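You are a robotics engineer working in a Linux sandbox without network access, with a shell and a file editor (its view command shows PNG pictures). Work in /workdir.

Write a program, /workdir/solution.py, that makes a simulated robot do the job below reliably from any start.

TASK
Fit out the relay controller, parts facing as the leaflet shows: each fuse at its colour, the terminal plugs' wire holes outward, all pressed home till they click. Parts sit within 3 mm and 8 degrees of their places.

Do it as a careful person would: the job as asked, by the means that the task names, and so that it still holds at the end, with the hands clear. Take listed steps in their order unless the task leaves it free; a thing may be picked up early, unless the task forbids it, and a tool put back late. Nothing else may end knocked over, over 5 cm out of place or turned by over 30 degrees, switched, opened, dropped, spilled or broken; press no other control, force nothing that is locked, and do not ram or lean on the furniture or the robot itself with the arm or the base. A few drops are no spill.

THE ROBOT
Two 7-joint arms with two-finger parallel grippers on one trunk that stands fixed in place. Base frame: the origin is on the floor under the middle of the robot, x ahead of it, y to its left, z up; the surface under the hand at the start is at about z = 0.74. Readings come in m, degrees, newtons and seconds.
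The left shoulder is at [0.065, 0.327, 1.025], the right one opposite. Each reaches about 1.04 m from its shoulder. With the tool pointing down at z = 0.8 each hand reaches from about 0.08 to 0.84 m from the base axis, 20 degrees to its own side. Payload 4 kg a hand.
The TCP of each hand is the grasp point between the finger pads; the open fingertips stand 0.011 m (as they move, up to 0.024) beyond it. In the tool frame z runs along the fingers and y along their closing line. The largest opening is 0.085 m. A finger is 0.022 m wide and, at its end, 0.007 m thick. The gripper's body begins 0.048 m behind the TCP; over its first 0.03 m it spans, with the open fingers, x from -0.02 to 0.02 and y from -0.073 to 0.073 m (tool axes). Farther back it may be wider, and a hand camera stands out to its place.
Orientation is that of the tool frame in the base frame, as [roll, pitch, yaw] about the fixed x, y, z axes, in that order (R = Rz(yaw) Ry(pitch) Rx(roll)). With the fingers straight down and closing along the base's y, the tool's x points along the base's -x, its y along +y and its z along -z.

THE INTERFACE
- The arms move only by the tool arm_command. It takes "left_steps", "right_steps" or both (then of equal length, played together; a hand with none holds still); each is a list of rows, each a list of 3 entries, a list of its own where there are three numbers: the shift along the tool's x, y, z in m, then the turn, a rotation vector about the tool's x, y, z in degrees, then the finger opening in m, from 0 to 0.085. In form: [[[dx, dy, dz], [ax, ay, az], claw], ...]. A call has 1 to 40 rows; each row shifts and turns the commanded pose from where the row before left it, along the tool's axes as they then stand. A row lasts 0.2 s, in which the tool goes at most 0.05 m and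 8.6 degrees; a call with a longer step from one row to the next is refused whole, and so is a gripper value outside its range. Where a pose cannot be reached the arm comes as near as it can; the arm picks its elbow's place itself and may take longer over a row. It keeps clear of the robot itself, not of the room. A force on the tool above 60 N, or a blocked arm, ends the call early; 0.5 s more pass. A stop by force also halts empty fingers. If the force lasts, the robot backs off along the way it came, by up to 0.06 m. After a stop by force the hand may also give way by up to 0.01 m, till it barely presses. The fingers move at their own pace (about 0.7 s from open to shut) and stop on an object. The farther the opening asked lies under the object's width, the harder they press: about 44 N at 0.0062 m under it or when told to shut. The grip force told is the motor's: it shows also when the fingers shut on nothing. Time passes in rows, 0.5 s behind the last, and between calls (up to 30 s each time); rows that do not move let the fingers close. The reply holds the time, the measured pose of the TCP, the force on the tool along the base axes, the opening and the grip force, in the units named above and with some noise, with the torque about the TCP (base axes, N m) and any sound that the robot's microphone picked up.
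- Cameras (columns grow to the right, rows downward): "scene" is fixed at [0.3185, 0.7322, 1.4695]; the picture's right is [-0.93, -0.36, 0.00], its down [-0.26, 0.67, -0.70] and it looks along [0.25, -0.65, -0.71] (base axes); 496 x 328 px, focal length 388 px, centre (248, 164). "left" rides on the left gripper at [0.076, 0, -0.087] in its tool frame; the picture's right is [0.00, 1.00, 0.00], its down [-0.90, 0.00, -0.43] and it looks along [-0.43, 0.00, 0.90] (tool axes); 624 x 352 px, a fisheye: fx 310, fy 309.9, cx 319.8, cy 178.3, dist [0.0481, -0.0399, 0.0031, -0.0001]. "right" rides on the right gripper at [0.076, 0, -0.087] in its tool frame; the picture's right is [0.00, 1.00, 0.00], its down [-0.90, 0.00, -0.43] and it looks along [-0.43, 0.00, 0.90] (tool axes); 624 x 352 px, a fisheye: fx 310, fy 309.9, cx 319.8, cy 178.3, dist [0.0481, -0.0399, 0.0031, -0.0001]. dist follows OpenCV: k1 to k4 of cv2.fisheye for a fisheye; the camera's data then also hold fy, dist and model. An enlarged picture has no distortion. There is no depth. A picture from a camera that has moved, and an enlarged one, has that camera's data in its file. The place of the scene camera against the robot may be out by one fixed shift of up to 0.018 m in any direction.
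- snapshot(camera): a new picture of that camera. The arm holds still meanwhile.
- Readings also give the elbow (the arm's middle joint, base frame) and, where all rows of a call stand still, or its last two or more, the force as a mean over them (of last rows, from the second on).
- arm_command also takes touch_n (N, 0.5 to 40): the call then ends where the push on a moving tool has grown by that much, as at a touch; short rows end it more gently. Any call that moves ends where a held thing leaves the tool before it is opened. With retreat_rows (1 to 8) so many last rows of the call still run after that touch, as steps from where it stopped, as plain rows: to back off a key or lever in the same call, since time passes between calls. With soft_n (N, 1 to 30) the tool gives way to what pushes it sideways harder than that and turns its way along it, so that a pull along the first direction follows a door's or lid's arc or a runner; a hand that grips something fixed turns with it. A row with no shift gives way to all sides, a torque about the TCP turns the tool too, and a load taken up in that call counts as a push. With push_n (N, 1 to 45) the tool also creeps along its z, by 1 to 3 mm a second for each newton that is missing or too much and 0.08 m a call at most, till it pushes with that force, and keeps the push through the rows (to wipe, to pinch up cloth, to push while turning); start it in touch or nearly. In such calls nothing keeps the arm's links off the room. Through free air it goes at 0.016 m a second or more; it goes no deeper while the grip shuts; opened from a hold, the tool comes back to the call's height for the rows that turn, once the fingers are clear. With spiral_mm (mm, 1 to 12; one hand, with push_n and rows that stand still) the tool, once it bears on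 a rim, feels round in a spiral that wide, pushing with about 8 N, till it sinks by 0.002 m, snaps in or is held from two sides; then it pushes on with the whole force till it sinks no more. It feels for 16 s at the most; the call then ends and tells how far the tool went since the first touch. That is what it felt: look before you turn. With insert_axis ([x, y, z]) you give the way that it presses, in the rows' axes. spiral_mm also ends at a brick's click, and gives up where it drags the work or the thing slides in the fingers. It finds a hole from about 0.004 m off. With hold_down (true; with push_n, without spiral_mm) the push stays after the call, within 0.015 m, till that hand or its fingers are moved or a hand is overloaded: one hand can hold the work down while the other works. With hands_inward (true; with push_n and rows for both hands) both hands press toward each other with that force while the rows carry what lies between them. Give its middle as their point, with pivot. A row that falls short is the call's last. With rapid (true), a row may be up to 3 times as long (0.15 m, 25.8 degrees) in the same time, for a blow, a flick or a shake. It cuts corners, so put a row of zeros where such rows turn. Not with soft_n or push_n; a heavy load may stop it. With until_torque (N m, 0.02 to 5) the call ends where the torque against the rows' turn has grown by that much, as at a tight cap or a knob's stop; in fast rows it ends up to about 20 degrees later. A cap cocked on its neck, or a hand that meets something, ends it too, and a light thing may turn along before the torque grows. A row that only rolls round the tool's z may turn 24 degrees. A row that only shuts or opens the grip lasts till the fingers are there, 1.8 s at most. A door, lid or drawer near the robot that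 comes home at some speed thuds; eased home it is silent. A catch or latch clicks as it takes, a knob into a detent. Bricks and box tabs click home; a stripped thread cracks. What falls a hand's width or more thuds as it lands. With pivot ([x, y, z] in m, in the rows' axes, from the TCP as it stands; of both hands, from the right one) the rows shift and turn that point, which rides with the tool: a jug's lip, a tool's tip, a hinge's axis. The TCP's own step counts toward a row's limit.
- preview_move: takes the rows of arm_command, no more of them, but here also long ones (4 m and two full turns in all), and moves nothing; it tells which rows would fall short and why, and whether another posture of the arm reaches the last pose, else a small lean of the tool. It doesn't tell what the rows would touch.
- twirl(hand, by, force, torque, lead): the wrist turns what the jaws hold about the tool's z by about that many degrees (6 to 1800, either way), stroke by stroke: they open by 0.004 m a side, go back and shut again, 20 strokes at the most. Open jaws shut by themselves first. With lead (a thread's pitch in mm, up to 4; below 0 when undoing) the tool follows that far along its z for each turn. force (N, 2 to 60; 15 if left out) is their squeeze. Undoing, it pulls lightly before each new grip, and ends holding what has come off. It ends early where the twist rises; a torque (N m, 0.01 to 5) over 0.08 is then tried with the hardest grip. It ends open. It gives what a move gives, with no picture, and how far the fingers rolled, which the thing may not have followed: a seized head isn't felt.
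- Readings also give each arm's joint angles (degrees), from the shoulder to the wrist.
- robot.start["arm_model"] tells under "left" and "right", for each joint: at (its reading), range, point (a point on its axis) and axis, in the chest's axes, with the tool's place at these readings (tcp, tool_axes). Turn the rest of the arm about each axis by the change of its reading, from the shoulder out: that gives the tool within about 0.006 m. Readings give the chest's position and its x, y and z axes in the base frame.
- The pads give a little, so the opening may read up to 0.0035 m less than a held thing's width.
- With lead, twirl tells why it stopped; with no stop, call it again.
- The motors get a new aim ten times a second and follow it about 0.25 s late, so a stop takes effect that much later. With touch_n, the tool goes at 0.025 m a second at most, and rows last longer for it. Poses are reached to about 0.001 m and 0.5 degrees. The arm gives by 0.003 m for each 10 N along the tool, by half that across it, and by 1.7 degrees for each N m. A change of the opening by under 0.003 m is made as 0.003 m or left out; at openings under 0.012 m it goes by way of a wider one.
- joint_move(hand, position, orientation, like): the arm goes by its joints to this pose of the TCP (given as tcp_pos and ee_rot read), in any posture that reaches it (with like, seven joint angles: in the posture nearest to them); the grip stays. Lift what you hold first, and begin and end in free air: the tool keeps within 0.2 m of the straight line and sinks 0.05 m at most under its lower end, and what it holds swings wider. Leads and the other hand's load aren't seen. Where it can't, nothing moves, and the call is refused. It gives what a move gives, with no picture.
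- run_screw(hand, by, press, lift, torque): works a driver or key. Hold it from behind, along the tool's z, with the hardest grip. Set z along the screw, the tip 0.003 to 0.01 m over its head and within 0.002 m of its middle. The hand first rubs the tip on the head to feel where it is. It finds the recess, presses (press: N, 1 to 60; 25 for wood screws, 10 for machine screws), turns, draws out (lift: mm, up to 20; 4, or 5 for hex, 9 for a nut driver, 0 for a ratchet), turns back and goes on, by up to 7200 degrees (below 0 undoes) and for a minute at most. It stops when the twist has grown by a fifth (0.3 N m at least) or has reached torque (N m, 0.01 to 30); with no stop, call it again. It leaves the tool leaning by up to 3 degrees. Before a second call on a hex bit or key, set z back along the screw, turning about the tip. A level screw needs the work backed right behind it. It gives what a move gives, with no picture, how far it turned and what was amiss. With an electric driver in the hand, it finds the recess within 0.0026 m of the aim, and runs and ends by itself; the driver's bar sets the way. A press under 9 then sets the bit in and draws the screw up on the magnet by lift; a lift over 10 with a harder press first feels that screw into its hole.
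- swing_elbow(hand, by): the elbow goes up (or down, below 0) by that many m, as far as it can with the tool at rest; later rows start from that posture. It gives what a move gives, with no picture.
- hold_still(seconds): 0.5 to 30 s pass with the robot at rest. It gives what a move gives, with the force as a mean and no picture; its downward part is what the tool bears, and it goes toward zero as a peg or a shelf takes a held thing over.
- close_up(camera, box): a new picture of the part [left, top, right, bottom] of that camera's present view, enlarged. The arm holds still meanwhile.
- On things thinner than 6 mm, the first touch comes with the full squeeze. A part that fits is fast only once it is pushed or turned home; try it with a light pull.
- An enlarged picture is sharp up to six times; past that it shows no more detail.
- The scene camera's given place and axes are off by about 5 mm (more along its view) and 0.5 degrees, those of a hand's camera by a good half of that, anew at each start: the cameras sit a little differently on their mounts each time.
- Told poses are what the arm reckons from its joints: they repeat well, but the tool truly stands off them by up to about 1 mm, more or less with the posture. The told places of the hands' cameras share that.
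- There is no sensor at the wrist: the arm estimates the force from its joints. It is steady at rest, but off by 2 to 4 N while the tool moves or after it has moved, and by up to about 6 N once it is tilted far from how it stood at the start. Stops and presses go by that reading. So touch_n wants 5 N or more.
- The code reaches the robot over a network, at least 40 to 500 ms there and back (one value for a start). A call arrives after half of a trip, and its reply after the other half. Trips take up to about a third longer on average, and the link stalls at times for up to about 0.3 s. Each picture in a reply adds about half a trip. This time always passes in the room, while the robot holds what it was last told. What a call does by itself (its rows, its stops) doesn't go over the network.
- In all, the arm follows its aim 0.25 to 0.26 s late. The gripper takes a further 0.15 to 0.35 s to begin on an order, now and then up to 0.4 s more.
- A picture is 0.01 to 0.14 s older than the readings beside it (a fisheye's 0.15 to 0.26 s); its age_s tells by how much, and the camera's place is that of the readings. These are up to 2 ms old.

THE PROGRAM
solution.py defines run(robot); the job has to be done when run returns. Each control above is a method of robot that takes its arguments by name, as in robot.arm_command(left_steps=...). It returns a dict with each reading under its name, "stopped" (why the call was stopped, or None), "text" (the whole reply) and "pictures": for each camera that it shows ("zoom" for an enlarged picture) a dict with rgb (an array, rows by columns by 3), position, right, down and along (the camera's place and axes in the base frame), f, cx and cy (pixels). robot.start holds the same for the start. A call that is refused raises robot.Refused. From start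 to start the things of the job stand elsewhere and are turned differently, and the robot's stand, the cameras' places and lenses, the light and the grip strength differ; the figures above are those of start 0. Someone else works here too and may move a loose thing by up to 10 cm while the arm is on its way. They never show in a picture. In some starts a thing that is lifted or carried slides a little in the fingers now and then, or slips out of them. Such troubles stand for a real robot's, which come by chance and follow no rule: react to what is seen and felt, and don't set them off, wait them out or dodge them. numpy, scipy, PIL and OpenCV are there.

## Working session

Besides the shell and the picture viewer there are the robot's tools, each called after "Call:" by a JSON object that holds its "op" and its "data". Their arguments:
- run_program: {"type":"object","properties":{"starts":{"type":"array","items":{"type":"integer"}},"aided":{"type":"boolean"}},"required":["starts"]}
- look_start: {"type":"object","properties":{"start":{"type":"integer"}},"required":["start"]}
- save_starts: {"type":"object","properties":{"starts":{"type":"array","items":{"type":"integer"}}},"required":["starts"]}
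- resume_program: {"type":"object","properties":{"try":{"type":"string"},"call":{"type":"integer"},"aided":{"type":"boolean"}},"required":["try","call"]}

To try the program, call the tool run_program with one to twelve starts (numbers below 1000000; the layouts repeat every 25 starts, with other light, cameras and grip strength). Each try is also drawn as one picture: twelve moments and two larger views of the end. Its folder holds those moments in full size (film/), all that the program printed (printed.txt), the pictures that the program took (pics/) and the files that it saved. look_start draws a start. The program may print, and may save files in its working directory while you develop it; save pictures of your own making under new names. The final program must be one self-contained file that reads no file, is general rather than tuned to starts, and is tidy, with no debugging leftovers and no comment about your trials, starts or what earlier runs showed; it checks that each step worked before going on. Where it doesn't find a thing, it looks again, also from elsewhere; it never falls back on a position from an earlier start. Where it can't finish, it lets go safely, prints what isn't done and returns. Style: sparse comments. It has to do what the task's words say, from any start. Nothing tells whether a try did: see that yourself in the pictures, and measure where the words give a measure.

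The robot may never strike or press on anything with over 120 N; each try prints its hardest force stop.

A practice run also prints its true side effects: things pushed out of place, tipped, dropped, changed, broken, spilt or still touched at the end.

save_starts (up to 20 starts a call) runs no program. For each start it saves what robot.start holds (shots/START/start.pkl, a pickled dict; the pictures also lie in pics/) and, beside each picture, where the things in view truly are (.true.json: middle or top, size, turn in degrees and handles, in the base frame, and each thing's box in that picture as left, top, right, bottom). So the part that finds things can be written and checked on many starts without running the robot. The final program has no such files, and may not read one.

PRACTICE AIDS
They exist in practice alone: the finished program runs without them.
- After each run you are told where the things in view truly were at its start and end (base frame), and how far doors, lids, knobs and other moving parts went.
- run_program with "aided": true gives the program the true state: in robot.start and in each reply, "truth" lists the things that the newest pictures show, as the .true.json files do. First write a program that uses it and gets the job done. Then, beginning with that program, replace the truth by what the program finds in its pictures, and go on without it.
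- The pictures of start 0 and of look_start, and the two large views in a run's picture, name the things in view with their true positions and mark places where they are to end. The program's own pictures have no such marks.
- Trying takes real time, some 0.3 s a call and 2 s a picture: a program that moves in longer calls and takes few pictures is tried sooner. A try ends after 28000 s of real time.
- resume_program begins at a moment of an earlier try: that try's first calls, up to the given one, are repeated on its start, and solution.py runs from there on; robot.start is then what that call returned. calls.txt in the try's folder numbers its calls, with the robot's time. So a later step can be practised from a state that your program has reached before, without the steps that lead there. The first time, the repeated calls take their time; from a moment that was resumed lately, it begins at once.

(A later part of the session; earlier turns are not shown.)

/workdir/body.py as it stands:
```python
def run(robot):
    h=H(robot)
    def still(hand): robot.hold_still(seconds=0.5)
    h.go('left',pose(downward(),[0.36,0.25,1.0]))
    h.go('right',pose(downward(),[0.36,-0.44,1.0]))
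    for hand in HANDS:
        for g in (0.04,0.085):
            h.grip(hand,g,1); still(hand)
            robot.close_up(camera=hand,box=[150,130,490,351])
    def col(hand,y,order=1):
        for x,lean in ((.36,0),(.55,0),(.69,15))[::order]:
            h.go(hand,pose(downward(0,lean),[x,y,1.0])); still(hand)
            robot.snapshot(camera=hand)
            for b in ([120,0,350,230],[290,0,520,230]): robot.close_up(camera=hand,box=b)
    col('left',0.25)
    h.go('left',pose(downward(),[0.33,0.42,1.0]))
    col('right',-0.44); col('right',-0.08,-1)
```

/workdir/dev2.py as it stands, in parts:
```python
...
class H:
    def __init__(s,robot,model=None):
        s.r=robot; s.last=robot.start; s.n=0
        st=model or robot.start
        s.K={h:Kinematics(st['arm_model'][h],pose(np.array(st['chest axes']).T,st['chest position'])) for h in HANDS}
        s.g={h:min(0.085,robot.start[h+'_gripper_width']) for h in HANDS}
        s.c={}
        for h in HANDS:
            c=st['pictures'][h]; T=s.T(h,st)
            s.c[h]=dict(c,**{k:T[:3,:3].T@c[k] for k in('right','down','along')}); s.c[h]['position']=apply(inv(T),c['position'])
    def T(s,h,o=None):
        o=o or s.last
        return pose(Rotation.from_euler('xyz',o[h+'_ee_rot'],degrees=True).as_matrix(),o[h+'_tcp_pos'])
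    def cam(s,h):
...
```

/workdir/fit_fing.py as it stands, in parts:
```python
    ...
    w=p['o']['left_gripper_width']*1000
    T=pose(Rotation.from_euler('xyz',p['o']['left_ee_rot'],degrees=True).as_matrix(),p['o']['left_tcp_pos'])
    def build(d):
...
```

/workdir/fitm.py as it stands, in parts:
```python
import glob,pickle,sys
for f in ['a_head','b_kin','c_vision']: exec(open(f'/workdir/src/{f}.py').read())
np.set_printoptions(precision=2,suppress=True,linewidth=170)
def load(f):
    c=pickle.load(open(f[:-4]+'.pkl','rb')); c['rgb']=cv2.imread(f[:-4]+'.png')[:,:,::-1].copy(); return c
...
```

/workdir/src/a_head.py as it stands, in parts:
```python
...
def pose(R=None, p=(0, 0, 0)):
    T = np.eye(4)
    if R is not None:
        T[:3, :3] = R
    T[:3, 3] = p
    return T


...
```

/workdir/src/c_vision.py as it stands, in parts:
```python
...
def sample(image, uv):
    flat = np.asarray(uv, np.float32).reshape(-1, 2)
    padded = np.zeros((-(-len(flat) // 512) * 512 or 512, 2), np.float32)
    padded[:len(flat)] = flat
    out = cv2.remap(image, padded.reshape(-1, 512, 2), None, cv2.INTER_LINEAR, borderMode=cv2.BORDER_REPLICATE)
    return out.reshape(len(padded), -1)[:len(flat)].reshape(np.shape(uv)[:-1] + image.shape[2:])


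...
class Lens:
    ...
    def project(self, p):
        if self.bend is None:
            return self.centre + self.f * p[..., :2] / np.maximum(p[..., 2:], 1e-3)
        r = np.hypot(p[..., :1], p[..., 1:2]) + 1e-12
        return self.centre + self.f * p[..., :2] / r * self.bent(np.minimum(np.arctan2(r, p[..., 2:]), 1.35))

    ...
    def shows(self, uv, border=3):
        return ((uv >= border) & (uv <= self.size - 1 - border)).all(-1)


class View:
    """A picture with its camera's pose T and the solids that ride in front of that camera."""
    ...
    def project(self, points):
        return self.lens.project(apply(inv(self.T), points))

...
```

Call:
{"op": "run_program", "data": {"starts": [37,38,39,40,41,42,43,44,45,46,47,48], "aided": true}}

```text
start 37: the program ran to its end; ended at 52 s after 60 calls; force stops 0; side effects: none; picture: runs/012_start37/film.png
truly, at the start (base frame, m): red fuse middle [0.63, 0.181, 0.754], turned -90.0 degrees; blue fuse middle [0.783, 0.215, 0.742], turned -67.0 degrees; yellow fuse middle [0.658, 0.1, 0.742], turned -50.0 degrees; green fuse middle [0.63, 0.229, 0.754], turned -90.0 degrees; green terminal plug middle [0.51, 0.144, 0.756], turned -105.0 degrees; green terminal plug middle [0.532, 0.262, 0.746], turned 27.0 degrees; green terminal plug middle [0.57, 0.131, 0.746], turned 109.0 degrees; green terminal plug middle [0.57, 0.073, 0.749], turned -98.0 degrees; blue display module middle [0.612, -0.542, 0.749], turned -42.0 degrees; purple control module middle [0.542, -0.27, 0.749], turned 102.0 degrees; red radio module middle [0.701, -0.357, 0.754], turned 5.0 degrees; white knob middle [0.431, -0.35, 0.748], turned 50.0 degrees; orange relay middle [0.579, 0.325, 0.75], turned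 -80.0 degrees; orange relay middle [0.822, 0.151, 0.75], turned 140.0 degrees; orange relay middle [0.715, 0.181, 0.765], turned -90.0 degrees; orange relay middle [0.699, 0.085, 0.751], turned 77.0 degrees
truly, at the end (base frame, m): red fuse middle [0.63, 0.181, 0.754], turned -90.0 degrees; blue fuse middle [0.783, 0.215, 0.742], turned -67.0 degrees; yellow fuse middle [0.658, 0.1, 0.742], turned -50.0 degrees; green fuse middle [0.63, 0.229, 0.754], turned -90.0 degrees; green terminal plug middle [0.51, 0.144, 0.756], turned -105.0 degrees; green terminal plug middle [0.532, 0.262, 0.746], turned 27.0 degrees; green terminal plug middle [0.57, 0.131, 0.746], turned 109.0 degrees; green terminal plug middle [0.57, 0.073, 0.749], turned -98.0 degrees; blue display module middle [0.612, -0.542, 0.749], turned -42.0 degrees; purple control module middle [0.542, -0.27, 0.749], turned 102.0 degrees; red radio module middle [0.701, -0.357, 0.754], turned 5.0 degrees; white knob middle [0.431, -0.35, 0.748], turned 50.0 degrees; orange relay middle [0.579, 0.325, 0.75], turned -80.0 degrees; orange relay middle [0.822, 0.151, 0.75], turned 140.0 degrees; orange relay middle [0.715, 0.181, 0.765], turned -90.0 degrees; orange relay middle [0.699, 0.085, 0.751], turned 77.0 degrees

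start 38: the program ran to its end; ended at 58 s after 60 calls; force stops 0; side effects: none; picture: runs/012_start38/film.png
truly, at the start (base frame, m): red fuse middle [0.58, 0.131, 0.754], turned -90.0 degrees; blue fuse middle [0.574, 0.306, 0.742], turned 114.0 degrees; yellow fuse middle [0.58, 0.083, 0.754], turned -90.0 degrees; green fuse middle [0.656, 0.118, 0.742], turned 119.0 degrees; green terminal plug middle [0.305, 0.128, 0.746], turned 75.0 degrees; green terminal plug middle [0.471, 0.103, 0.746], turned 64.0 degrees; green terminal plug middle [0.434, 0.022, 0.746], turned 71.0 degrees; green terminal plug middle [0.637, 0.076, 0.746], turned 27.0 degrees; blue display module middle [0.558, -0.584, 0.749], turned -125.0 degrees; purple control module middle [0.582, -0.304, 0.749], turned 10.0 degrees; red radio module middle [0.698, -0.223, 0.754], turned -79.0 degrees; white knob middle [0.337, -0.368, 0.748], turned 126.0 degrees; orange relay middle [0.73, 0.292, 0.75], turned 14.0 degrees; orange relay middle [0.736, 0.168, 0.765], turned -96.0 degrees; orange relay middle [0.731, 0.12, 0.765], turned -96.0 degrees; orange relay middle [0.726, 0.073, 0.765], turned -96.0 degrees
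truly, at the end (base frame, m): red fuse middle [0.58, 0.131, 0.754], turned -90.0 degrees; blue fuse middle [0.574, 0.306, 0.742], turned 114.0 degrees; yellow fuse middle [0.58, 0.083, 0.754], turned -90.0 degrees; green fuse middle [0.656, 0.118, 0.742], turned 119.0 degrees; green terminal plug middle [0.305, 0.128, 0.746], turned 75.0 degrees; green terminal plug middle [0.471, 0.103, 0.746], turned 64.0 degrees; green terminal plug middle [0.434, 0.022, 0.746], turned 71.0 degrees; green terminal plug middle [0.637, 0.076, 0.746], turned 27.0 degrees; blue display module middle [0.558, -0.584, 0.749], turned -125.0 degrees; purple control module middle [0.582, -0.304, 0.749], turned 10.0 degrees; red radio module middle [0.698, -0.223, 0.754], turned -79.0 degrees; white knob middle [0.337, -0.368, 0.748], turned 126.0 degrees; orange relay middle [0.73, 0.292, 0.75], turned 14.0 degrees; orange relay middle [0.736, 0.168, 0.765], turned -96.0 degrees; orange relay middle [0.731, 0.12, 0.765], turned -96.0 degrees; orange relay middle [0.726, 0.073, 0.765], turned -96.0 degrees

start 39: the program ran to its end; ended at 52 s after 60 calls; force stops 0; side effects: none; picture: runs/012_start39/film.png
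truly, at the start (base frame, m): red fuse middle [0.547, 0.293, 0.742], turned -110.0 degrees; blue fuse middle [0.63, 0.327, 0.754], turned -90.0 degrees; yellow fuse middle [0.674, 0.205, 0.742], turned -61.0 degrees; green fuse middle [0.664, 0.312, 0.742], turned 58.0 degrees; green terminal plug middle [0.668, 0.393, 0.746], turned 159.0 degrees; green terminal plug middle [0.47, 0.256, 0.756], turned -99.0 degrees; green terminal plug middle [0.559, 0.237, 0.746], turned -18.0 degrees; green terminal plug middle [0.575, 0.189, 0.746], turned 167.0 degrees; blue display module middle [0.46, -0.152, 0.749], turned 24.0 degrees; purple control module middle [0.803, -0.332, 0.749], turned 40.0 degrees; red radio module middle [0.619, -0.055, 0.759], turned -88.0 degrees; white knob middle [0.713, -0.187, 0.748], turned -87.0 degrees; orange relay middle [0.752, 0.41, 0.75], turned -10.0 degrees; orange relay middle [0.797, 0.319, 0.75], turned -20.0 degrees; orange relay middle [0.763, 0.241, 0.75], turned -130.0 degrees; orange relay middle [0.763, 0.107, 0.75], turned -24.0 degrees
truly, at the end (base frame, m): red fuse middle [0.547, 0.293, 0.742], turned -110.0 degrees; blue fuse middle [0.63, 0.327, 0.754], turned -90.0 degrees; yellow fuse middle [0.674, 0.205, 0.742], turned -61.0 degrees; green fuse middle [0.664, 0.312, 0.742], turned 58.0 degrees; green terminal plug middle [0.668, 0.393, 0.746], turned 159.0 degrees; green terminal plug middle [0.47, 0.256, 0.756], turned -99.0 degrees; green terminal plug middle [0.559, 0.237, 0.746], turned -18.0 degrees; green terminal plug middle [0.575, 0.189, 0.746], turned 167.0 degrees; blue display module middle [0.46, -0.152, 0.749], turned 24.0 degrees; purple control module middle [0.803, -0.332, 0.749],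 turned 40.0 degrees; red radio module middle [0.619, -0.055, 0.759], turned -88.0 degrees; white knob middle [0.713, -0.187, 0.748], turned -87.0 degrees; orange relay middle [0.752, 0.41, 0.75], turned -10.0 degrees; orange relay middle [0.797, 0.319, 0.75], turned -20.0 degrees; orange relay middle [0.763, 0.241, 0.75], turned -130.0 degrees; orange relay middle [0.763, 0.107, 0.75], turned -24.0 degrees

start 40: the program ran to its end; ended at 71 s after 60 calls; force stops 0; side effects: none; picture: runs/012_start40/film.png
truly, at the start (base frame, m): red fuse middle [0.433, 0.115, 0.742], turned -56.0 degrees; blue fuse middle [0.51, 0.404, 0.742], turned -25.0 degrees; yellow fuse middle [0.599, 0.083, 0.742], turned 108.0 degrees; green fuse middle [0.621, 0.233, 0.742], turned -120.0 degrees; green terminal plug middle [0.537, 0.345, 0.746], turned 149.0 degrees; green terminal plug middle [0.505, 0.229, 0.756], turned -90.0 degrees; green terminal plug middle [0.415, 0.19, 0.746], turned 141.0 degrees; green terminal plug middle [0.42, -0.023, 0.746], turned 77.0 degrees; blue display module middle [0.694, -0.215, 0.749], turned -51.0 degrees; purple control module middle [0.358, -0.367, 0.749], turned -70.0 degrees; red radio module middle [0.336, -0.109, 0.754], turned -147.0 degrees; white knob middle [0.681, -0.046, 0.748], turned -160.0 degrees; orange relay middle [0.647, 0.376, 0.75], turned 41.0 degrees; orange relay middle [0.665, 0.229, 0.765], turned -90.0 degrees; orange relay middle [0.722, 0.175, 0.75], turned 103.0 degrees; orange relay middle [0.702, 0.02, 0.75], turned 5.0 degrees
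truly, at the end (base frame, m): red fuse middle [0.433, 0.115, 0.742], turned -56.0 degrees; blue fuse middle [0.51, 0.404, 0.742], turned -25.0 degrees; yellow fuse middle [0.599, 0.083, 0.742], turned 108.0 degrees; green fuse middle [0.621, 0.233, 0.742], turned -120.0 degrees; green terminal plug middle [0.537, 0.345, 0.746], turned 149.0 degrees; green terminal plug middle [0.505, 0.229, 0.756], turned -90.0 degrees; green terminal plug middle [0.415, 0.19, 0.746], turned 141.0 degrees; green terminal plug middle [0.42, -0.023, 0.746], turned 77.0 degrees; blue display module middle [0.694, -0.215, 0.749], turned -51.0 degrees; purple control module middle [0.358, -0.367, 0.749], turned -70.0 degrees; red radio module middle [0.336, -0.109, 0.754], turned -147.0 degrees; white knob middle [0.681, -0.046, 0.748], turned -160.0 degrees; orange relay middle [0.647, 0.376, 0.75], turned 41.0 degrees; orange relay middle [0.665, 0.229, 0.765], turned -90.0 degrees; orange relay middle [0.722, 0.175, 0.75], turned 103.0 degrees; orange relay middle [0.702, 0.02, 0.75], turned 5.0 degrees

start 41: the program ran to its end; ended at 50 s after 60 calls; force stops 0; side effects: none; picture: runs/012_start41/film.png
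truly, at the start (base frame, m): red fuse middle [0.634, 0.036, 0.754], turned -91.0 degrees; blue fuse middle [0.498, 0.135, 0.742], turned 177.0 degrees; yellow fuse middle [0.633, -0.012, 0.754], turned -91.0 degrees; green fuse middle [0.466, 0.061, 0.742], turned 37.0 degrees; green terminal plug middle [0.472, 0.1, 0.746], turned -51.0 degrees; green terminal plug middle [0.555, 0.079, 0.756], turned -90.0 degrees; green terminal plug middle [0.506, -0.063, 0.746], turned -155.0 degrees; green terminal plug middle [0.456, -0.032, 0.746], turned 152.0 degrees; blue display module middle [0.539, -0.556, 0.749], turned -177.0 degrees; purple control module middle [0.441, -0.233, 0.749], turned 157.0 degrees; red radio module middle [0.569, -0.429, 0.754], turned 148.0 degrees; white knob middle [0.675, -0.675, 0.748], turned -95.0 degrees; orange relay middle [0.854, 0.123, 0.75], turned -17.0 degrees; orange relay middle [0.703, 0.088, 0.765], turned -90.0 degrees; orange relay middle [0.703, 0.04, 0.765], turned -90.0 degrees; orange relay middle [0.72, -0.08, 0.75], turned 92.0 degrees
truly, at the end (base frame, m): red fuse middle [0.634, 0.036, 0.754], turned -91.0 degrees; blue fuse middle [0.498, 0.135, 0.742], turned 177.0 degrees; yellow fuse middle [0.633, -0.012, 0.754], turned -91.0 degrees; green fuse middle [0.466, 0.061, 0.742], turned 37.0 degrees; green terminal plug middle [0.472, 0.1, 0.746], turned -51.0 degrees; green terminal plug middle [0.555, 0.079, 0.756], turned -90.0 degrees; green terminal plug middle [0.506, -0.063, 0.746], turned -155.0 degrees; green terminal plug middle [0.456, -0.032, 0.746], turned 152.0 degrees; blue display module middle [0.539, -0.556, 0.749], turned -177.0 degrees; purple control module middle [0.441, -0.233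, 0.749], turned 157.0 degrees; red radio module middle [0.569, -0.429, 0.754], turned 148.0 degrees; white knob middle [0.675, -0.675, 0.748], turned -95.0 degrees; orange relay middle [0.854, 0.123, 0.75], turned -17.0 degrees; orange relay middle [0.703, 0.088, 0.765], turned -90.0 degrees; orange relay middle [0.703, 0.04, 0.765], turned -90.0 degrees; orange relay middle [0.72, -0.08, 0.75], turned 92.0 degrees

start 42: the program ran to its end; ended at 63 s after 60 calls; force stops 0; side effects: none; picture: runs/012_start42/film.png
truly, at the start (base frame, m): red fuse middle [0.609, 0.155, 0.742], turned -30.0 degrees; blue fuse middle [0.58, 0.277, 0.754], turned -90.0 degrees; yellow fuse middle [0.667, 0.079, 0.742], turned -89.0 degrees; green fuse middle [0.451, 0.229, 0.742], turned 95.0 degrees; green terminal plug middle [0.371, 0.285, 0.746], turned -69.0 degrees; green terminal plug middle [0.381, 0.161, 0.746], turned 130.0 degrees; green terminal plug middle [0.505, 0.181, 0.756], turned -90.0 degrees; green terminal plug middle [0.517, 0.083, 0.748], turned -114.0 degrees; blue display module middle [0.65, -0.195, 0.751], turned -170.0 degrees; purple control module middle [0.55, -0.5, 0.749], turned -10.0 degrees; red radio module middle [0.704, -0.358, 0.754], turned 146.0 degrees; white knob middle [0.65, -0.247, 0.748], turned -168.0 degrees; orange relay middle [0.641, 0.387, 0.75], turned 24.0 degrees; orange relay middle [0.665, 0.229, 0.765], turned -90.0 degrees; orange relay middle [0.804, 0.179, 0.75], turned 151.0 degrees; orange relay middle [0.665, 0.133, 0.765], turned -90.0 degrees
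truly, at the end (base frame, m): red fuse middle [0.609, 0.155, 0.742], turned -30.0 degrees; blue fuse middle [0.58, 0.277, 0.754], turned -90.0 degrees; yellow fuse middle [0.667, 0.079, 0.742], turned -89.0 degrees; green fuse middle [0.451, 0.229, 0.742], turned 95.0 degrees; green terminal plug middle [0.371, 0.285, 0.746], turned -69.0 degrees; green terminal plug middle [0.381, 0.161, 0.746], turned 130.0 degrees; green terminal plug middle [0.505, 0.181, 0.756], turned -90.0 degrees; green terminal plug middle [0.517, 0.083, 0.748], turned -114.0 degrees; blue display module middle [0.65, -0.195, 0.751], turned -170.0 degrees; purple control module middle [0.55, -0.5, 0.749], turned -10.0 degrees; red radio module middle [0.704, -0.358, 0.754], turned 146.0 degrees; white knob middle [0.65, -0.247, 0.748], turned -168.0 degrees; orange relay middle [0.641, 0.387, 0.75], turned 24.0 degrees; orange relay middle [0.665, 0.229, 0.765], turned -90.0 degrees; orange relay middle [0.804, 0.179, 0.75], turned 151.0 degrees; orange relay middle [0.665, 0.133, 0.765], turned -90.0 degrees

start 43: the program ran to its end; ended at 92 s after 60 calls; force stops 0; side effects: none; picture: runs/012_start43/film.png
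truly, at the start (base frame, m): red fuse middle [0.63, 0.181, 0.754], turned -90.0 degrees; blue fuse middle [0.575, 0.208, 0.742], turned -121.0 degrees; yellow fuse middle [0.63, 0.133, 0.754], turned -90.0 degrees; green fuse middle [0.63, 0.229, 0.754], turned -90.0 degrees; green terminal plug middle [0.505, 0.285, 0.746], turned -129.0 degrees; green terminal plug middle [0.433, 0.138, 0.756], turned -74.0 degrees; green terminal plug middle [0.537, 0.099, 0.746], turned -96.0 degrees; green terminal plug middle [0.616, 0.07, 0.749], turned -20.0 degrees; blue display module middle [0.516, -0.217, 0.749], turned 138.0 degrees; purple control module middle [0.754, -0.228, 0.749], turned 125.0 degrees; red radio module middle [0.741, -0.327, 0.754], turned -175.0 degrees; white knob middle [0.797, -0.46, 0.748], turned -110.0 degrees; orange relay middle [0.774, 0.287, 0.75], turned 60.0 degrees; orange relay middle [0.876, 0.218, 0.75], turned 2.0 degrees; orange relay middle [0.675, 0.232, 0.75], turned -97.0 degrees; orange relay middle [0.771, 0.03, 0.75], turned -106.0 degrees
truly, at the end (base frame, m): red fuse middle [0.63, 0.181, 0.754], turned -90.0 degrees; blue fuse middle [0.575, 0.208, 0.742], turned -121.0 degrees; yellow fuse middle [0.63, 0.133, 0.754], turned -90.0 degrees; green fuse middle [0.63, 0.229, 0.754], turned -90.0 degrees; green terminal plug middle [0.505, 0.285, 0.746], turned -129.0 degrees; green terminal plug middle [0.433, 0.138, 0.756], turned -74.0 degrees; green terminal plug middle [0.537, 0.099, 0.746], turned -96.0 degrees; green terminal plug middle [0.616, 0.07, 0.749], turned -20.0 degrees; blue display module middle [0.516, -0.217, 0.749], turned 138.0 degrees; purple control module middle [0.754, -0.228, 0.749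], turned 125.0 degrees; red radio module middle [0.741, -0.327, 0.754], turned -175.0 degrees; white knob middle [0.797, -0.46, 0.748], turned -110.0 degrees; orange relay middle [0.774, 0.287, 0.75], turned 60.0 degrees; orange relay middle [0.876, 0.218, 0.75], turned 2.0 degrees; orange relay middle [0.675, 0.232, 0.75], turned -97.0 degrees; orange relay middle [0.771, 0.03, 0.75], turned -106.0 degrees

start 44: the program ran to its end; ended at 55 s after 60 calls; force stops 0; side effects: none; picture: runs/012_start44/film.png
truly, at the start (base frame, m): red fuse middle [0.508, 0.191, 0.742], turned -87.0 degrees; blue fuse middle [0.662, 0.418, 0.742], turned -169.0 degrees; yellow fuse middle [0.682, 0.168, 0.742], turned -173.0 degrees; green fuse middle [0.702, 0.315, 0.742], turned -117.0 degrees; green terminal plug middle [0.564, 0.367, 0.746], turned 96.0 degrees; green terminal plug middle [0.409, 0.208, 0.746], turned -69.0 degrees; green terminal plug middle [0.484, 0.24, 0.746], turned 157.0 degrees; green terminal plug middle [0.473, 0.044, 0.746], turned 176.0 degrees; blue display module middle [0.453, -0.349, 0.749], turned -130.0 degrees; purple control module middle [0.663, -0.429, 0.749], turned -116.0 degrees; red radio module middle [0.639, -0.082, 0.759], turned -115.0 degrees; white knob middle [0.73, -0.104, 0.748], turned -129.0 degrees; orange relay middle [0.884, 0.299, 0.75], turned 107.0 degrees; orange relay middle [0.76, 0.218, 0.765], turned -81.0 degrees; orange relay middle [0.768, 0.171, 0.765], turned -81.0 degrees; orange relay middle [0.731, 0.043, 0.75], turned 4.0 degrees
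truly, at the end (base frame, m): red fuse middle [0.508, 0.191, 0.742], turned -87.0 degrees; blue fuse middle [0.662, 0.418, 0.742], turned -169.0 degrees; yellow fuse middle [0.682, 0.168, 0.742], turned -173.0 degrees; green fuse middle [0.702, 0.315, 0.742], turned -117.0 degrees; green terminal plug middle [0.564, 0.367, 0.746], turned 96.0 degrees; green terminal plug middle [0.409, 0.208, 0.746], turned -69.0 degrees; green terminal plug middle [0.484, 0.24, 0.746], turned 157.0 degrees; green terminal plug middle [0.473, 0.044, 0.746], turned 176.0 degrees; blue display module middle [0.453, -0.349, 0.749], turned -130.0 degrees; purple control module middle [0.663, -0.429, 0.749], turned -116.0 degrees; red radio module middle [0.639, -0.082, 0.759], turned -115.0 degrees; white knob middle [0.73, -0.104, 0.748], turned -129.0 degrees; orange relay middle [0.884, 0.299, 0.75], turned 107.0 degrees; orange relay middle [0.76, 0.218, 0.765], turned -81.0 degrees; orange relay middle [0.768, 0.171, 0.765], turned -81.0 degrees; orange relay middle [0.731, 0.043, 0.75], turned 4.0 degrees

start 45: the program ran to its end; ended at 74 s after 60 calls; force stops 0; side effects: none; picture: runs/012_start45/film.png
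truly, at the start (base frame, m): red fuse middle [0.502, 0.116, 0.742], turned -3.0 degrees; blue fuse middle [0.652, 0.35, 0.742], turned -105.0 degrees; yellow fuse middle [0.732, 0.033, 0.742], turned 19.0 degrees; green fuse middle [0.528, 0.059, 0.742], turned -100.0 degrees; green terminal plug middle [0.484, 0.276, 0.746], turned 45.0 degrees; green terminal plug middle [0.555, 0.179, 0.756], turned -90.0 degrees; green terminal plug middle [0.41, 0.056, 0.746], turned -129.0 degrees; green terminal plug middle [0.468, 0.012, 0.746], turned -73.0 degrees; blue display module middle [0.627, -0.297, 0.749], turned 0.0 degrees; purple control module middle [0.705, -0.332, 0.749], turned -95.0 degrees; red radio module middle [0.533, -0.35, 0.754], turned -87.0 degrees; white knob middle [0.765, -0.156, 0.748], turned 54.0 degrees; orange relay middle [0.782, 0.281, 0.75], turned -115.0 degrees; orange relay middle [0.715, 0.179, 0.765], turned -90.0 degrees; orange relay middle [0.788, 0.067, 0.75], turned 113.0 degrees; orange relay middle [0.673, 0.025, 0.753], turned 90.0 degrees
truly, at the end (base frame, m): red fuse middle [0.502, 0.116, 0.742], turned -3.0 degrees; blue fuse middle [0.652, 0.35, 0.742], turned -105.0 degrees; yellow fuse middle [0.732, 0.033, 0.742], turned 19.0 degrees; green fuse middle [0.528, 0.059, 0.742], turned -100.0 degrees; green terminal plug middle [0.484, 0.276, 0.746], turned 45.0 degrees; green terminal plug middle [0.555, 0.179, 0.756], turned -90.0 degrees; green terminal plug middle [0.41, 0.056, 0.746], turned -129.0 degrees; green terminal plug middle [0.468, 0.012, 0.746], turned -73.0 degrees; blue display module middle [0.627, -0.297, 0.749], turned 0.0 degrees; purple control module middle [0.705, -0.332, 0.749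], turned -95.0 degrees; red radio module middle [0.533, -0.35, 0.754], turned -87.0 degrees; white knob middle [0.765, -0.156, 0.748], turned 54.0 degrees; orange relay middle [0.782, 0.281, 0.75], turned -115.0 degrees; orange relay middle [0.715, 0.179, 0.765], turned -90.0 degrees; orange relay middle [0.788, 0.067, 0.75], turned 113.0 degrees; orange relay middle [0.673, 0.025, 0.753], turned 90.0 degrees

start 46: the program ran to its end; ended at 48 s after 60 calls; force stops 0; side effects: none; picture: runs/012_start46/film.png
truly, at the start (base frame, m): red fuse middle [0.597, 0.156, 0.742], turned 1.0 degrees; blue fuse middle [0.725, 0.33, 0.742], turned -23.0 degrees; yellow fuse middle [0.726, 0.034, 0.742], turned 5.0 degrees; green fuse middle [0.63, 0.179, 0.754], turned -90.0 degrees; green terminal plug middle [0.462, 0.129, 0.746], turned 104.0 degrees; green terminal plug middle [0.437, 0.084, 0.746], turned 30.0 degrees; green terminal plug middle [0.402, 0.033, 0.746], turned 28.0 degrees; green terminal plug middle [0.475, -0.083, 0.746], turned 179.0 degrees; blue display module middle [0.771, -0.475, 0.749], turned -144.0 degrees; purple control module middle [0.473, -0.357, 0.749], turned -121.0 degrees; red radio module middle [0.692, -0.407, 0.753], turned -66.0 degrees; white knob middle [0.764, -0.392, 0.748], turned 143.0 degrees; orange relay middle [0.883, 0.142, 0.75], turned -143.0 degrees; orange relay middle [0.761, 0.212, 0.75], turned -93.0 degrees; orange relay middle [0.813, 0.152, 0.75], turned 110.0 degrees; orange relay middle [0.779, -0.008, 0.75], turned 135.0 degrees
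truly, at the end (base frame, m): red fuse middle [0.597, 0.156, 0.742], turned 1.0 degrees; blue fuse middle [0.725, 0.33, 0.742], turned -23.0 degrees; yellow fuse middle [0.726, 0.034, 0.742], turned 5.0 degrees; green fuse middle [0.63, 0.179, 0.754], turned -90.0 degrees; green terminal plug middle [0.462, 0.129, 0.746], turned 104.0 degrees; green terminal plug middle [0.437, 0.084, 0.746], turned 30.0 degrees; green terminal plug middle [0.402, 0.033, 0.746], turned 28.0 degrees; green terminal plug middle [0.475, -0.083, 0.746], turned 179.0 degrees; blue display module middle [0.771, -0.475, 0.749], turned -144.0 degrees; purple control module middle [0.473, -0.357, 0.749], turned -121.0 degrees; red radio module middle [0.692, -0.407, 0.753], turned -66.0 degrees; white knob middle [0.764, -0.392, 0.748], turned 143.0 degrees; orange relay middle [0.883, 0.142, 0.75], turned -143.0 degrees; orange relay middle [0.761, 0.212, 0.75], turned -93.0 degrees; orange relay middle [0.813, 0.152, 0.75], turned 110.0 degrees; orange relay middle [0.779, -0.008, 0.75], turned 135.0 degrees

start 47: the program ran to its end; ended at 63 s after 60 calls; force stops 0; side effects: none; picture: runs/012_start47/film.png
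truly, at the start (base frame, m): red fuse middle [0.569, 0.195, 0.754], turned -93.0 degrees; blue fuse middle [0.574, 0.291, 0.754], turned -93.0 degrees; yellow fuse middle [0.591, 0.082, 0.743], turned 139.0 degrees; green fuse middle [0.611, 0.158, 0.742], turned -8.0 degrees; green terminal plug middle [0.357, 0.25, 0.746], turned -96.0 degrees; green terminal plug middle [0.403, 0.212, 0.746], turned -174.0 degrees; green terminal plug middle [0.378, 0.057, 0.746], turned 159.0 degrees; green terminal plug middle [0.346, 0.013, 0.746], turned -64.0 degrees; blue display module middle [0.358, -0.249, 0.749], turned 145.0 degrees; purple control module middle [0.523, -0.453, 0.749], turned -1.0 degrees; red radio module middle [0.665, -0.148, 0.754], turned 62.0 degrees; white knob middle [0.668, -0.425, 0.748], turned -90.0 degrees; orange relay middle [0.75, 0.347, 0.75], turned -56.0 degrees; orange relay middle [0.665, 0.229, 0.765], turned -90.0 degrees; orange relay middle [0.624, 0.19, 0.75], turned 95.0 degrees; orange relay middle [0.651, 0.084, 0.75], turned 165.0 degrees
truly, at the end (base frame, m): red fuse middle [0.569, 0.195, 0.754], turned -93.0 degrees; blue fuse middle [0.574, 0.291, 0.754], turned -93.0 degrees; yellow fuse middle [0.591, 0.082, 0.743], turned 139.0 degrees; green fuse middle [0.611, 0.158, 0.742], turned -8.0 degrees; green terminal plug middle [0.357, 0.25, 0.746], turned -96.0 degrees; green terminal plug middle [0.403, 0.212, 0.746], turned -174.0 degrees; green terminal plug middle [0.378, 0.057, 0.746], turned 159.0 degrees; green terminal plug middle [0.346, 0.013, 0.746], turned -64.0 degrees; blue display module middle [0.358, -0.249, 0.749], turned 145.0 degrees; purple control module middle [0.523, -0.453, 0.749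], turned -1.0 degrees; red radio module middle [0.665, -0.148, 0.754], turned 62.0 degrees; white knob middle [0.668, -0.425, 0.748], turned -90.0 degrees; orange relay middle [0.75, 0.347, 0.75], turned -56.0 degrees; orange relay middle [0.665, 0.229, 0.765], turned -90.0 degrees; orange relay middle [0.624, 0.19, 0.75], turned 95.0 degrees; orange relay middle [0.651, 0.084, 0.75], turned 165.0 degrees

start 48: the program ran to its end; ended at 62 s after 60 calls; force stops 0; side effects: none; picture: runs/012_start48/film.png
truly, at the start (base frame, m): red fuse middle [0.672, 0.223, 0.742], turned -97.0 degrees; blue fuse middle [0.521, 0.434, 0.742], turned -113.0 degrees; yellow fuse middle [0.607, 0.15, 0.742], turned -126.0 degrees; green fuse middle [0.605, 0.249, 0.742], turned -10.0 degrees; green terminal plug middle [0.457, 0.355, 0.746], turned 150.0 degrees; green terminal plug middle [0.49, 0.291, 0.746], turned -90.0 degrees; green terminal plug middle [0.401, 0.24, 0.746], turned -113.0 degrees; green terminal plug middle [0.474, 0.049, 0.746], turned -99.0 degrees; blue display module middle [0.481, -0.282, 0.749], turned -177.0 degrees; purple control module middle [0.751, -0.447, 0.749], turned -52.0 degrees; red radio module middle [0.47, -0.372, 0.754], turned 57.0 degrees; white knob middle [0.463, -0.016, 0.748], turned 4.0 degrees; orange relay middle [0.686, 0.388, 0.75], turned 80.0 degrees; orange relay middle [0.835, 0.175, 0.75], turned -48.0 degrees; orange relay middle [0.714, 0.213, 0.765], turned -91.0 degrees; orange relay middle [0.713, 0.165, 0.765], turned -91.0 degrees
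truly, at the end (base frame, m): red fuse middle [0.672, 0.223, 0.742], turned -97.0 degrees; blue fuse middle [0.521, 0.434, 0.742], turned -113.0 degrees; yellow fuse middle [0.607, 0.15, 0.742], turned -126.0 degrees; green fuse middle [0.605, 0.249, 0.742], turned -10.0 degrees; green terminal plug middle [0.457, 0.355, 0.746], turned 150.0 degrees; green terminal plug middle [0.49, 0.291, 0.746], turned -90.0 degrees; green terminal plug middle [0.401, 0.24, 0.746], turned -113.0 degrees; green terminal plug middle [0.474, 0.049, 0.746], turned -99.0 degrees; blue display module middle [0.481, -0.282, 0.749], turned -177.0 degrees; purple control module middle [0.751, -0.447, 0.749], turned -52.0 degrees; red radio module middle [0.47, -0.372, 0.754], turned 57.0 degrees; white knob middle [0.463, -0.016, 0.748], turned 4.0 degrees; orange relay middle [0.686, 0.388, 0.75], turned 80.0 degrees; orange relay middle [0.835, 0.175, 0.75], turned -48.0 degrees; orange relay middle [0.714, 0.213, 0.765], turned -91.0 degrees; orange relay middle [0.713, 0.165, 0.765], turned -91.0 degrees
```

```bash
cd /workdir && cat > dl.py <<'E'
import glob,pickle,sys,json,time,os
def source(*names):
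    for f in names: exec(compile(open(f'/workdir/src/{f}.py').read(),f,'exec'),globals())
source('a_head','b_kin','c_vision')
np.set_printoptions(precision=2,suppress=True,linewidth=170)
def readlog(d,rgb=True):
    f=open(d+'/log.pkl','rb'); L=[]
    while True:
        try: L.append(pickle.load(f))
        except EOFError: break
    files=[x for x in sorted(glob.glob(d+'/pics/*.png'),key=lambda x:int(os.path.basename(x).split('_')[0])) if not os.path.basename(x).startswith('000')]
    k=0
    for i,(name,kw,o) in enumerate(L):
        if not isinstance(o,dict): continue
        for c,p in o['pictures'].items():
            if i==0: p['file']=f'{d}/pics/000_{c}.png'
            else: p['file']=files[k] if k<len(files) else None; k+=1
            if rgb and p['file'] and os.path.exists(p['file']): p['rgb']=cv2.imread(p['file'])[:,:,::-1].copy()
    return L
def tcp(o,h): return pose(Rotation.from_euler('xyz',o[h+'_ee_rot'],degrees=True).as_matrix(),o[h+'_tcp_pos'])
def survey(s):
    L=readlog(glob.glob(f'/workdir/runs/01[12]_start{s}')[0]); own={'left':[],'right':[]}; tiles=[]; snaps=[]; last=None
    for name,kw,o in L:
        if not isinstance(o,dict): print('refused',s,name,o); continue
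        if 'left_tcp_pos' in o: last=o
        if name in('close_up','snapshot'):
            p=list(o['pictures'].values())[0]; h=kw['camera']; p.update(hand=h,tool=tcp(last,h),w=last[h+'_gripper_width'])
            (snaps if name=='snapshot' else own[h] if kw['box'][1]==130 else tiles).append(p)
    truth=json.load(open(f'/workdir/shots/{s%25}/pics/000_scene.true.json'))['things']
    return dict(own=own,tiles=tiles,snaps=snaps,truth=truth,start=L[0][2])
def sheet(ims,out,cols=3,s=1.0):
    ims=[cv2.resize(i,None,fx=s,fy=s,interpolation=cv2.INTER_AREA) for i in ims]
    h=max(i.shape[0] for i in ims); w=max(i.shape[1] for i in ims)
    M=np.zeros((h*-(-len(ims)//cols),w*cols,3),np.uint8)
    for k,i in enumerate(ims): M[k//cols*h:k//cols*h+i.shape[0],k%cols*w:k%cols*w+i.shape[1]]=i if i.ndim==3 else i[...,None]
    cv2.imwrite(out,M[:,:,::-1])
def label(im,t,at=(4,16),col=(255,255,0),s=0.55):
    im=np.ascontiguousarray(im); cv2.putText(im,str(t),(int(at[0]),int(at[1])),0,s,col,1,cv2.LINE_AA); return im
E
cat > t1.py <<'E'
from dl import *
ims=[]
X,Y=np.meshgrid(np.arange(1.0,.2,-.002),np.arange(.55,-.75,-.002),indexing='ij'); P=np.stack([X,Y,0*X+.745],-1)
for s in range(25,49,2):
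    D=survey(s); M=np.zeros(X.shape+(3,),np.uint8); best=np.full(X.shape,9.)
    for p in D['tiles']:
        v=View(p); uv=v.project(P); d=np.linalg.norm(P-v.T[:3,3],axis=-1); ok=v.lens.shows(uv)&(d<best)
        M[ok]=sample(v.rgb,uv)[ok]; best[ok]=d[ok]
    ims.append(label(M,s))
sheet(ims,'v/a.png',3)
D=survey(31); sheet([p['rgb'] for p in D['tiles']+D['own']['left']+D['own']['right']],'v/b.png',6,.45)
print(D['tiles'][0]['rgb'].shape,D['own']['left'][0]['rgb'].shape,{k:v for k,v in D['tiles'][0].items() if k!='rgb'})
E
python3 t1.py
```

```text
(624, 624, 3) (624, 624, 3) {'position': array([0.28, 0.25, 1.09]), 'right': array([ 0.,  1., -0.]), 'down': array([0.9 , 0.  , 0.43]), 'along': array([ 0.43, -0.  , -0.9 ]), 'f': 650.2, 'cx': 553.2, 'cy': 496.0, 'age_s': 0.242, 'file': '/workdir/runs/011_start31/pics/021_zoom.png', 'hand': 'left', 'tool': array([[-1.  , -0.  , -0.  ,  0.36],
       [-0.  ,  1.  ,  0.  ,  0.25],
       [ 0.  ,  0.  , -1.  ,  1.  ],
       [ 0.  ,  0.  ,  0.  ,  1.  ]]), 'w': 0.0852}
```

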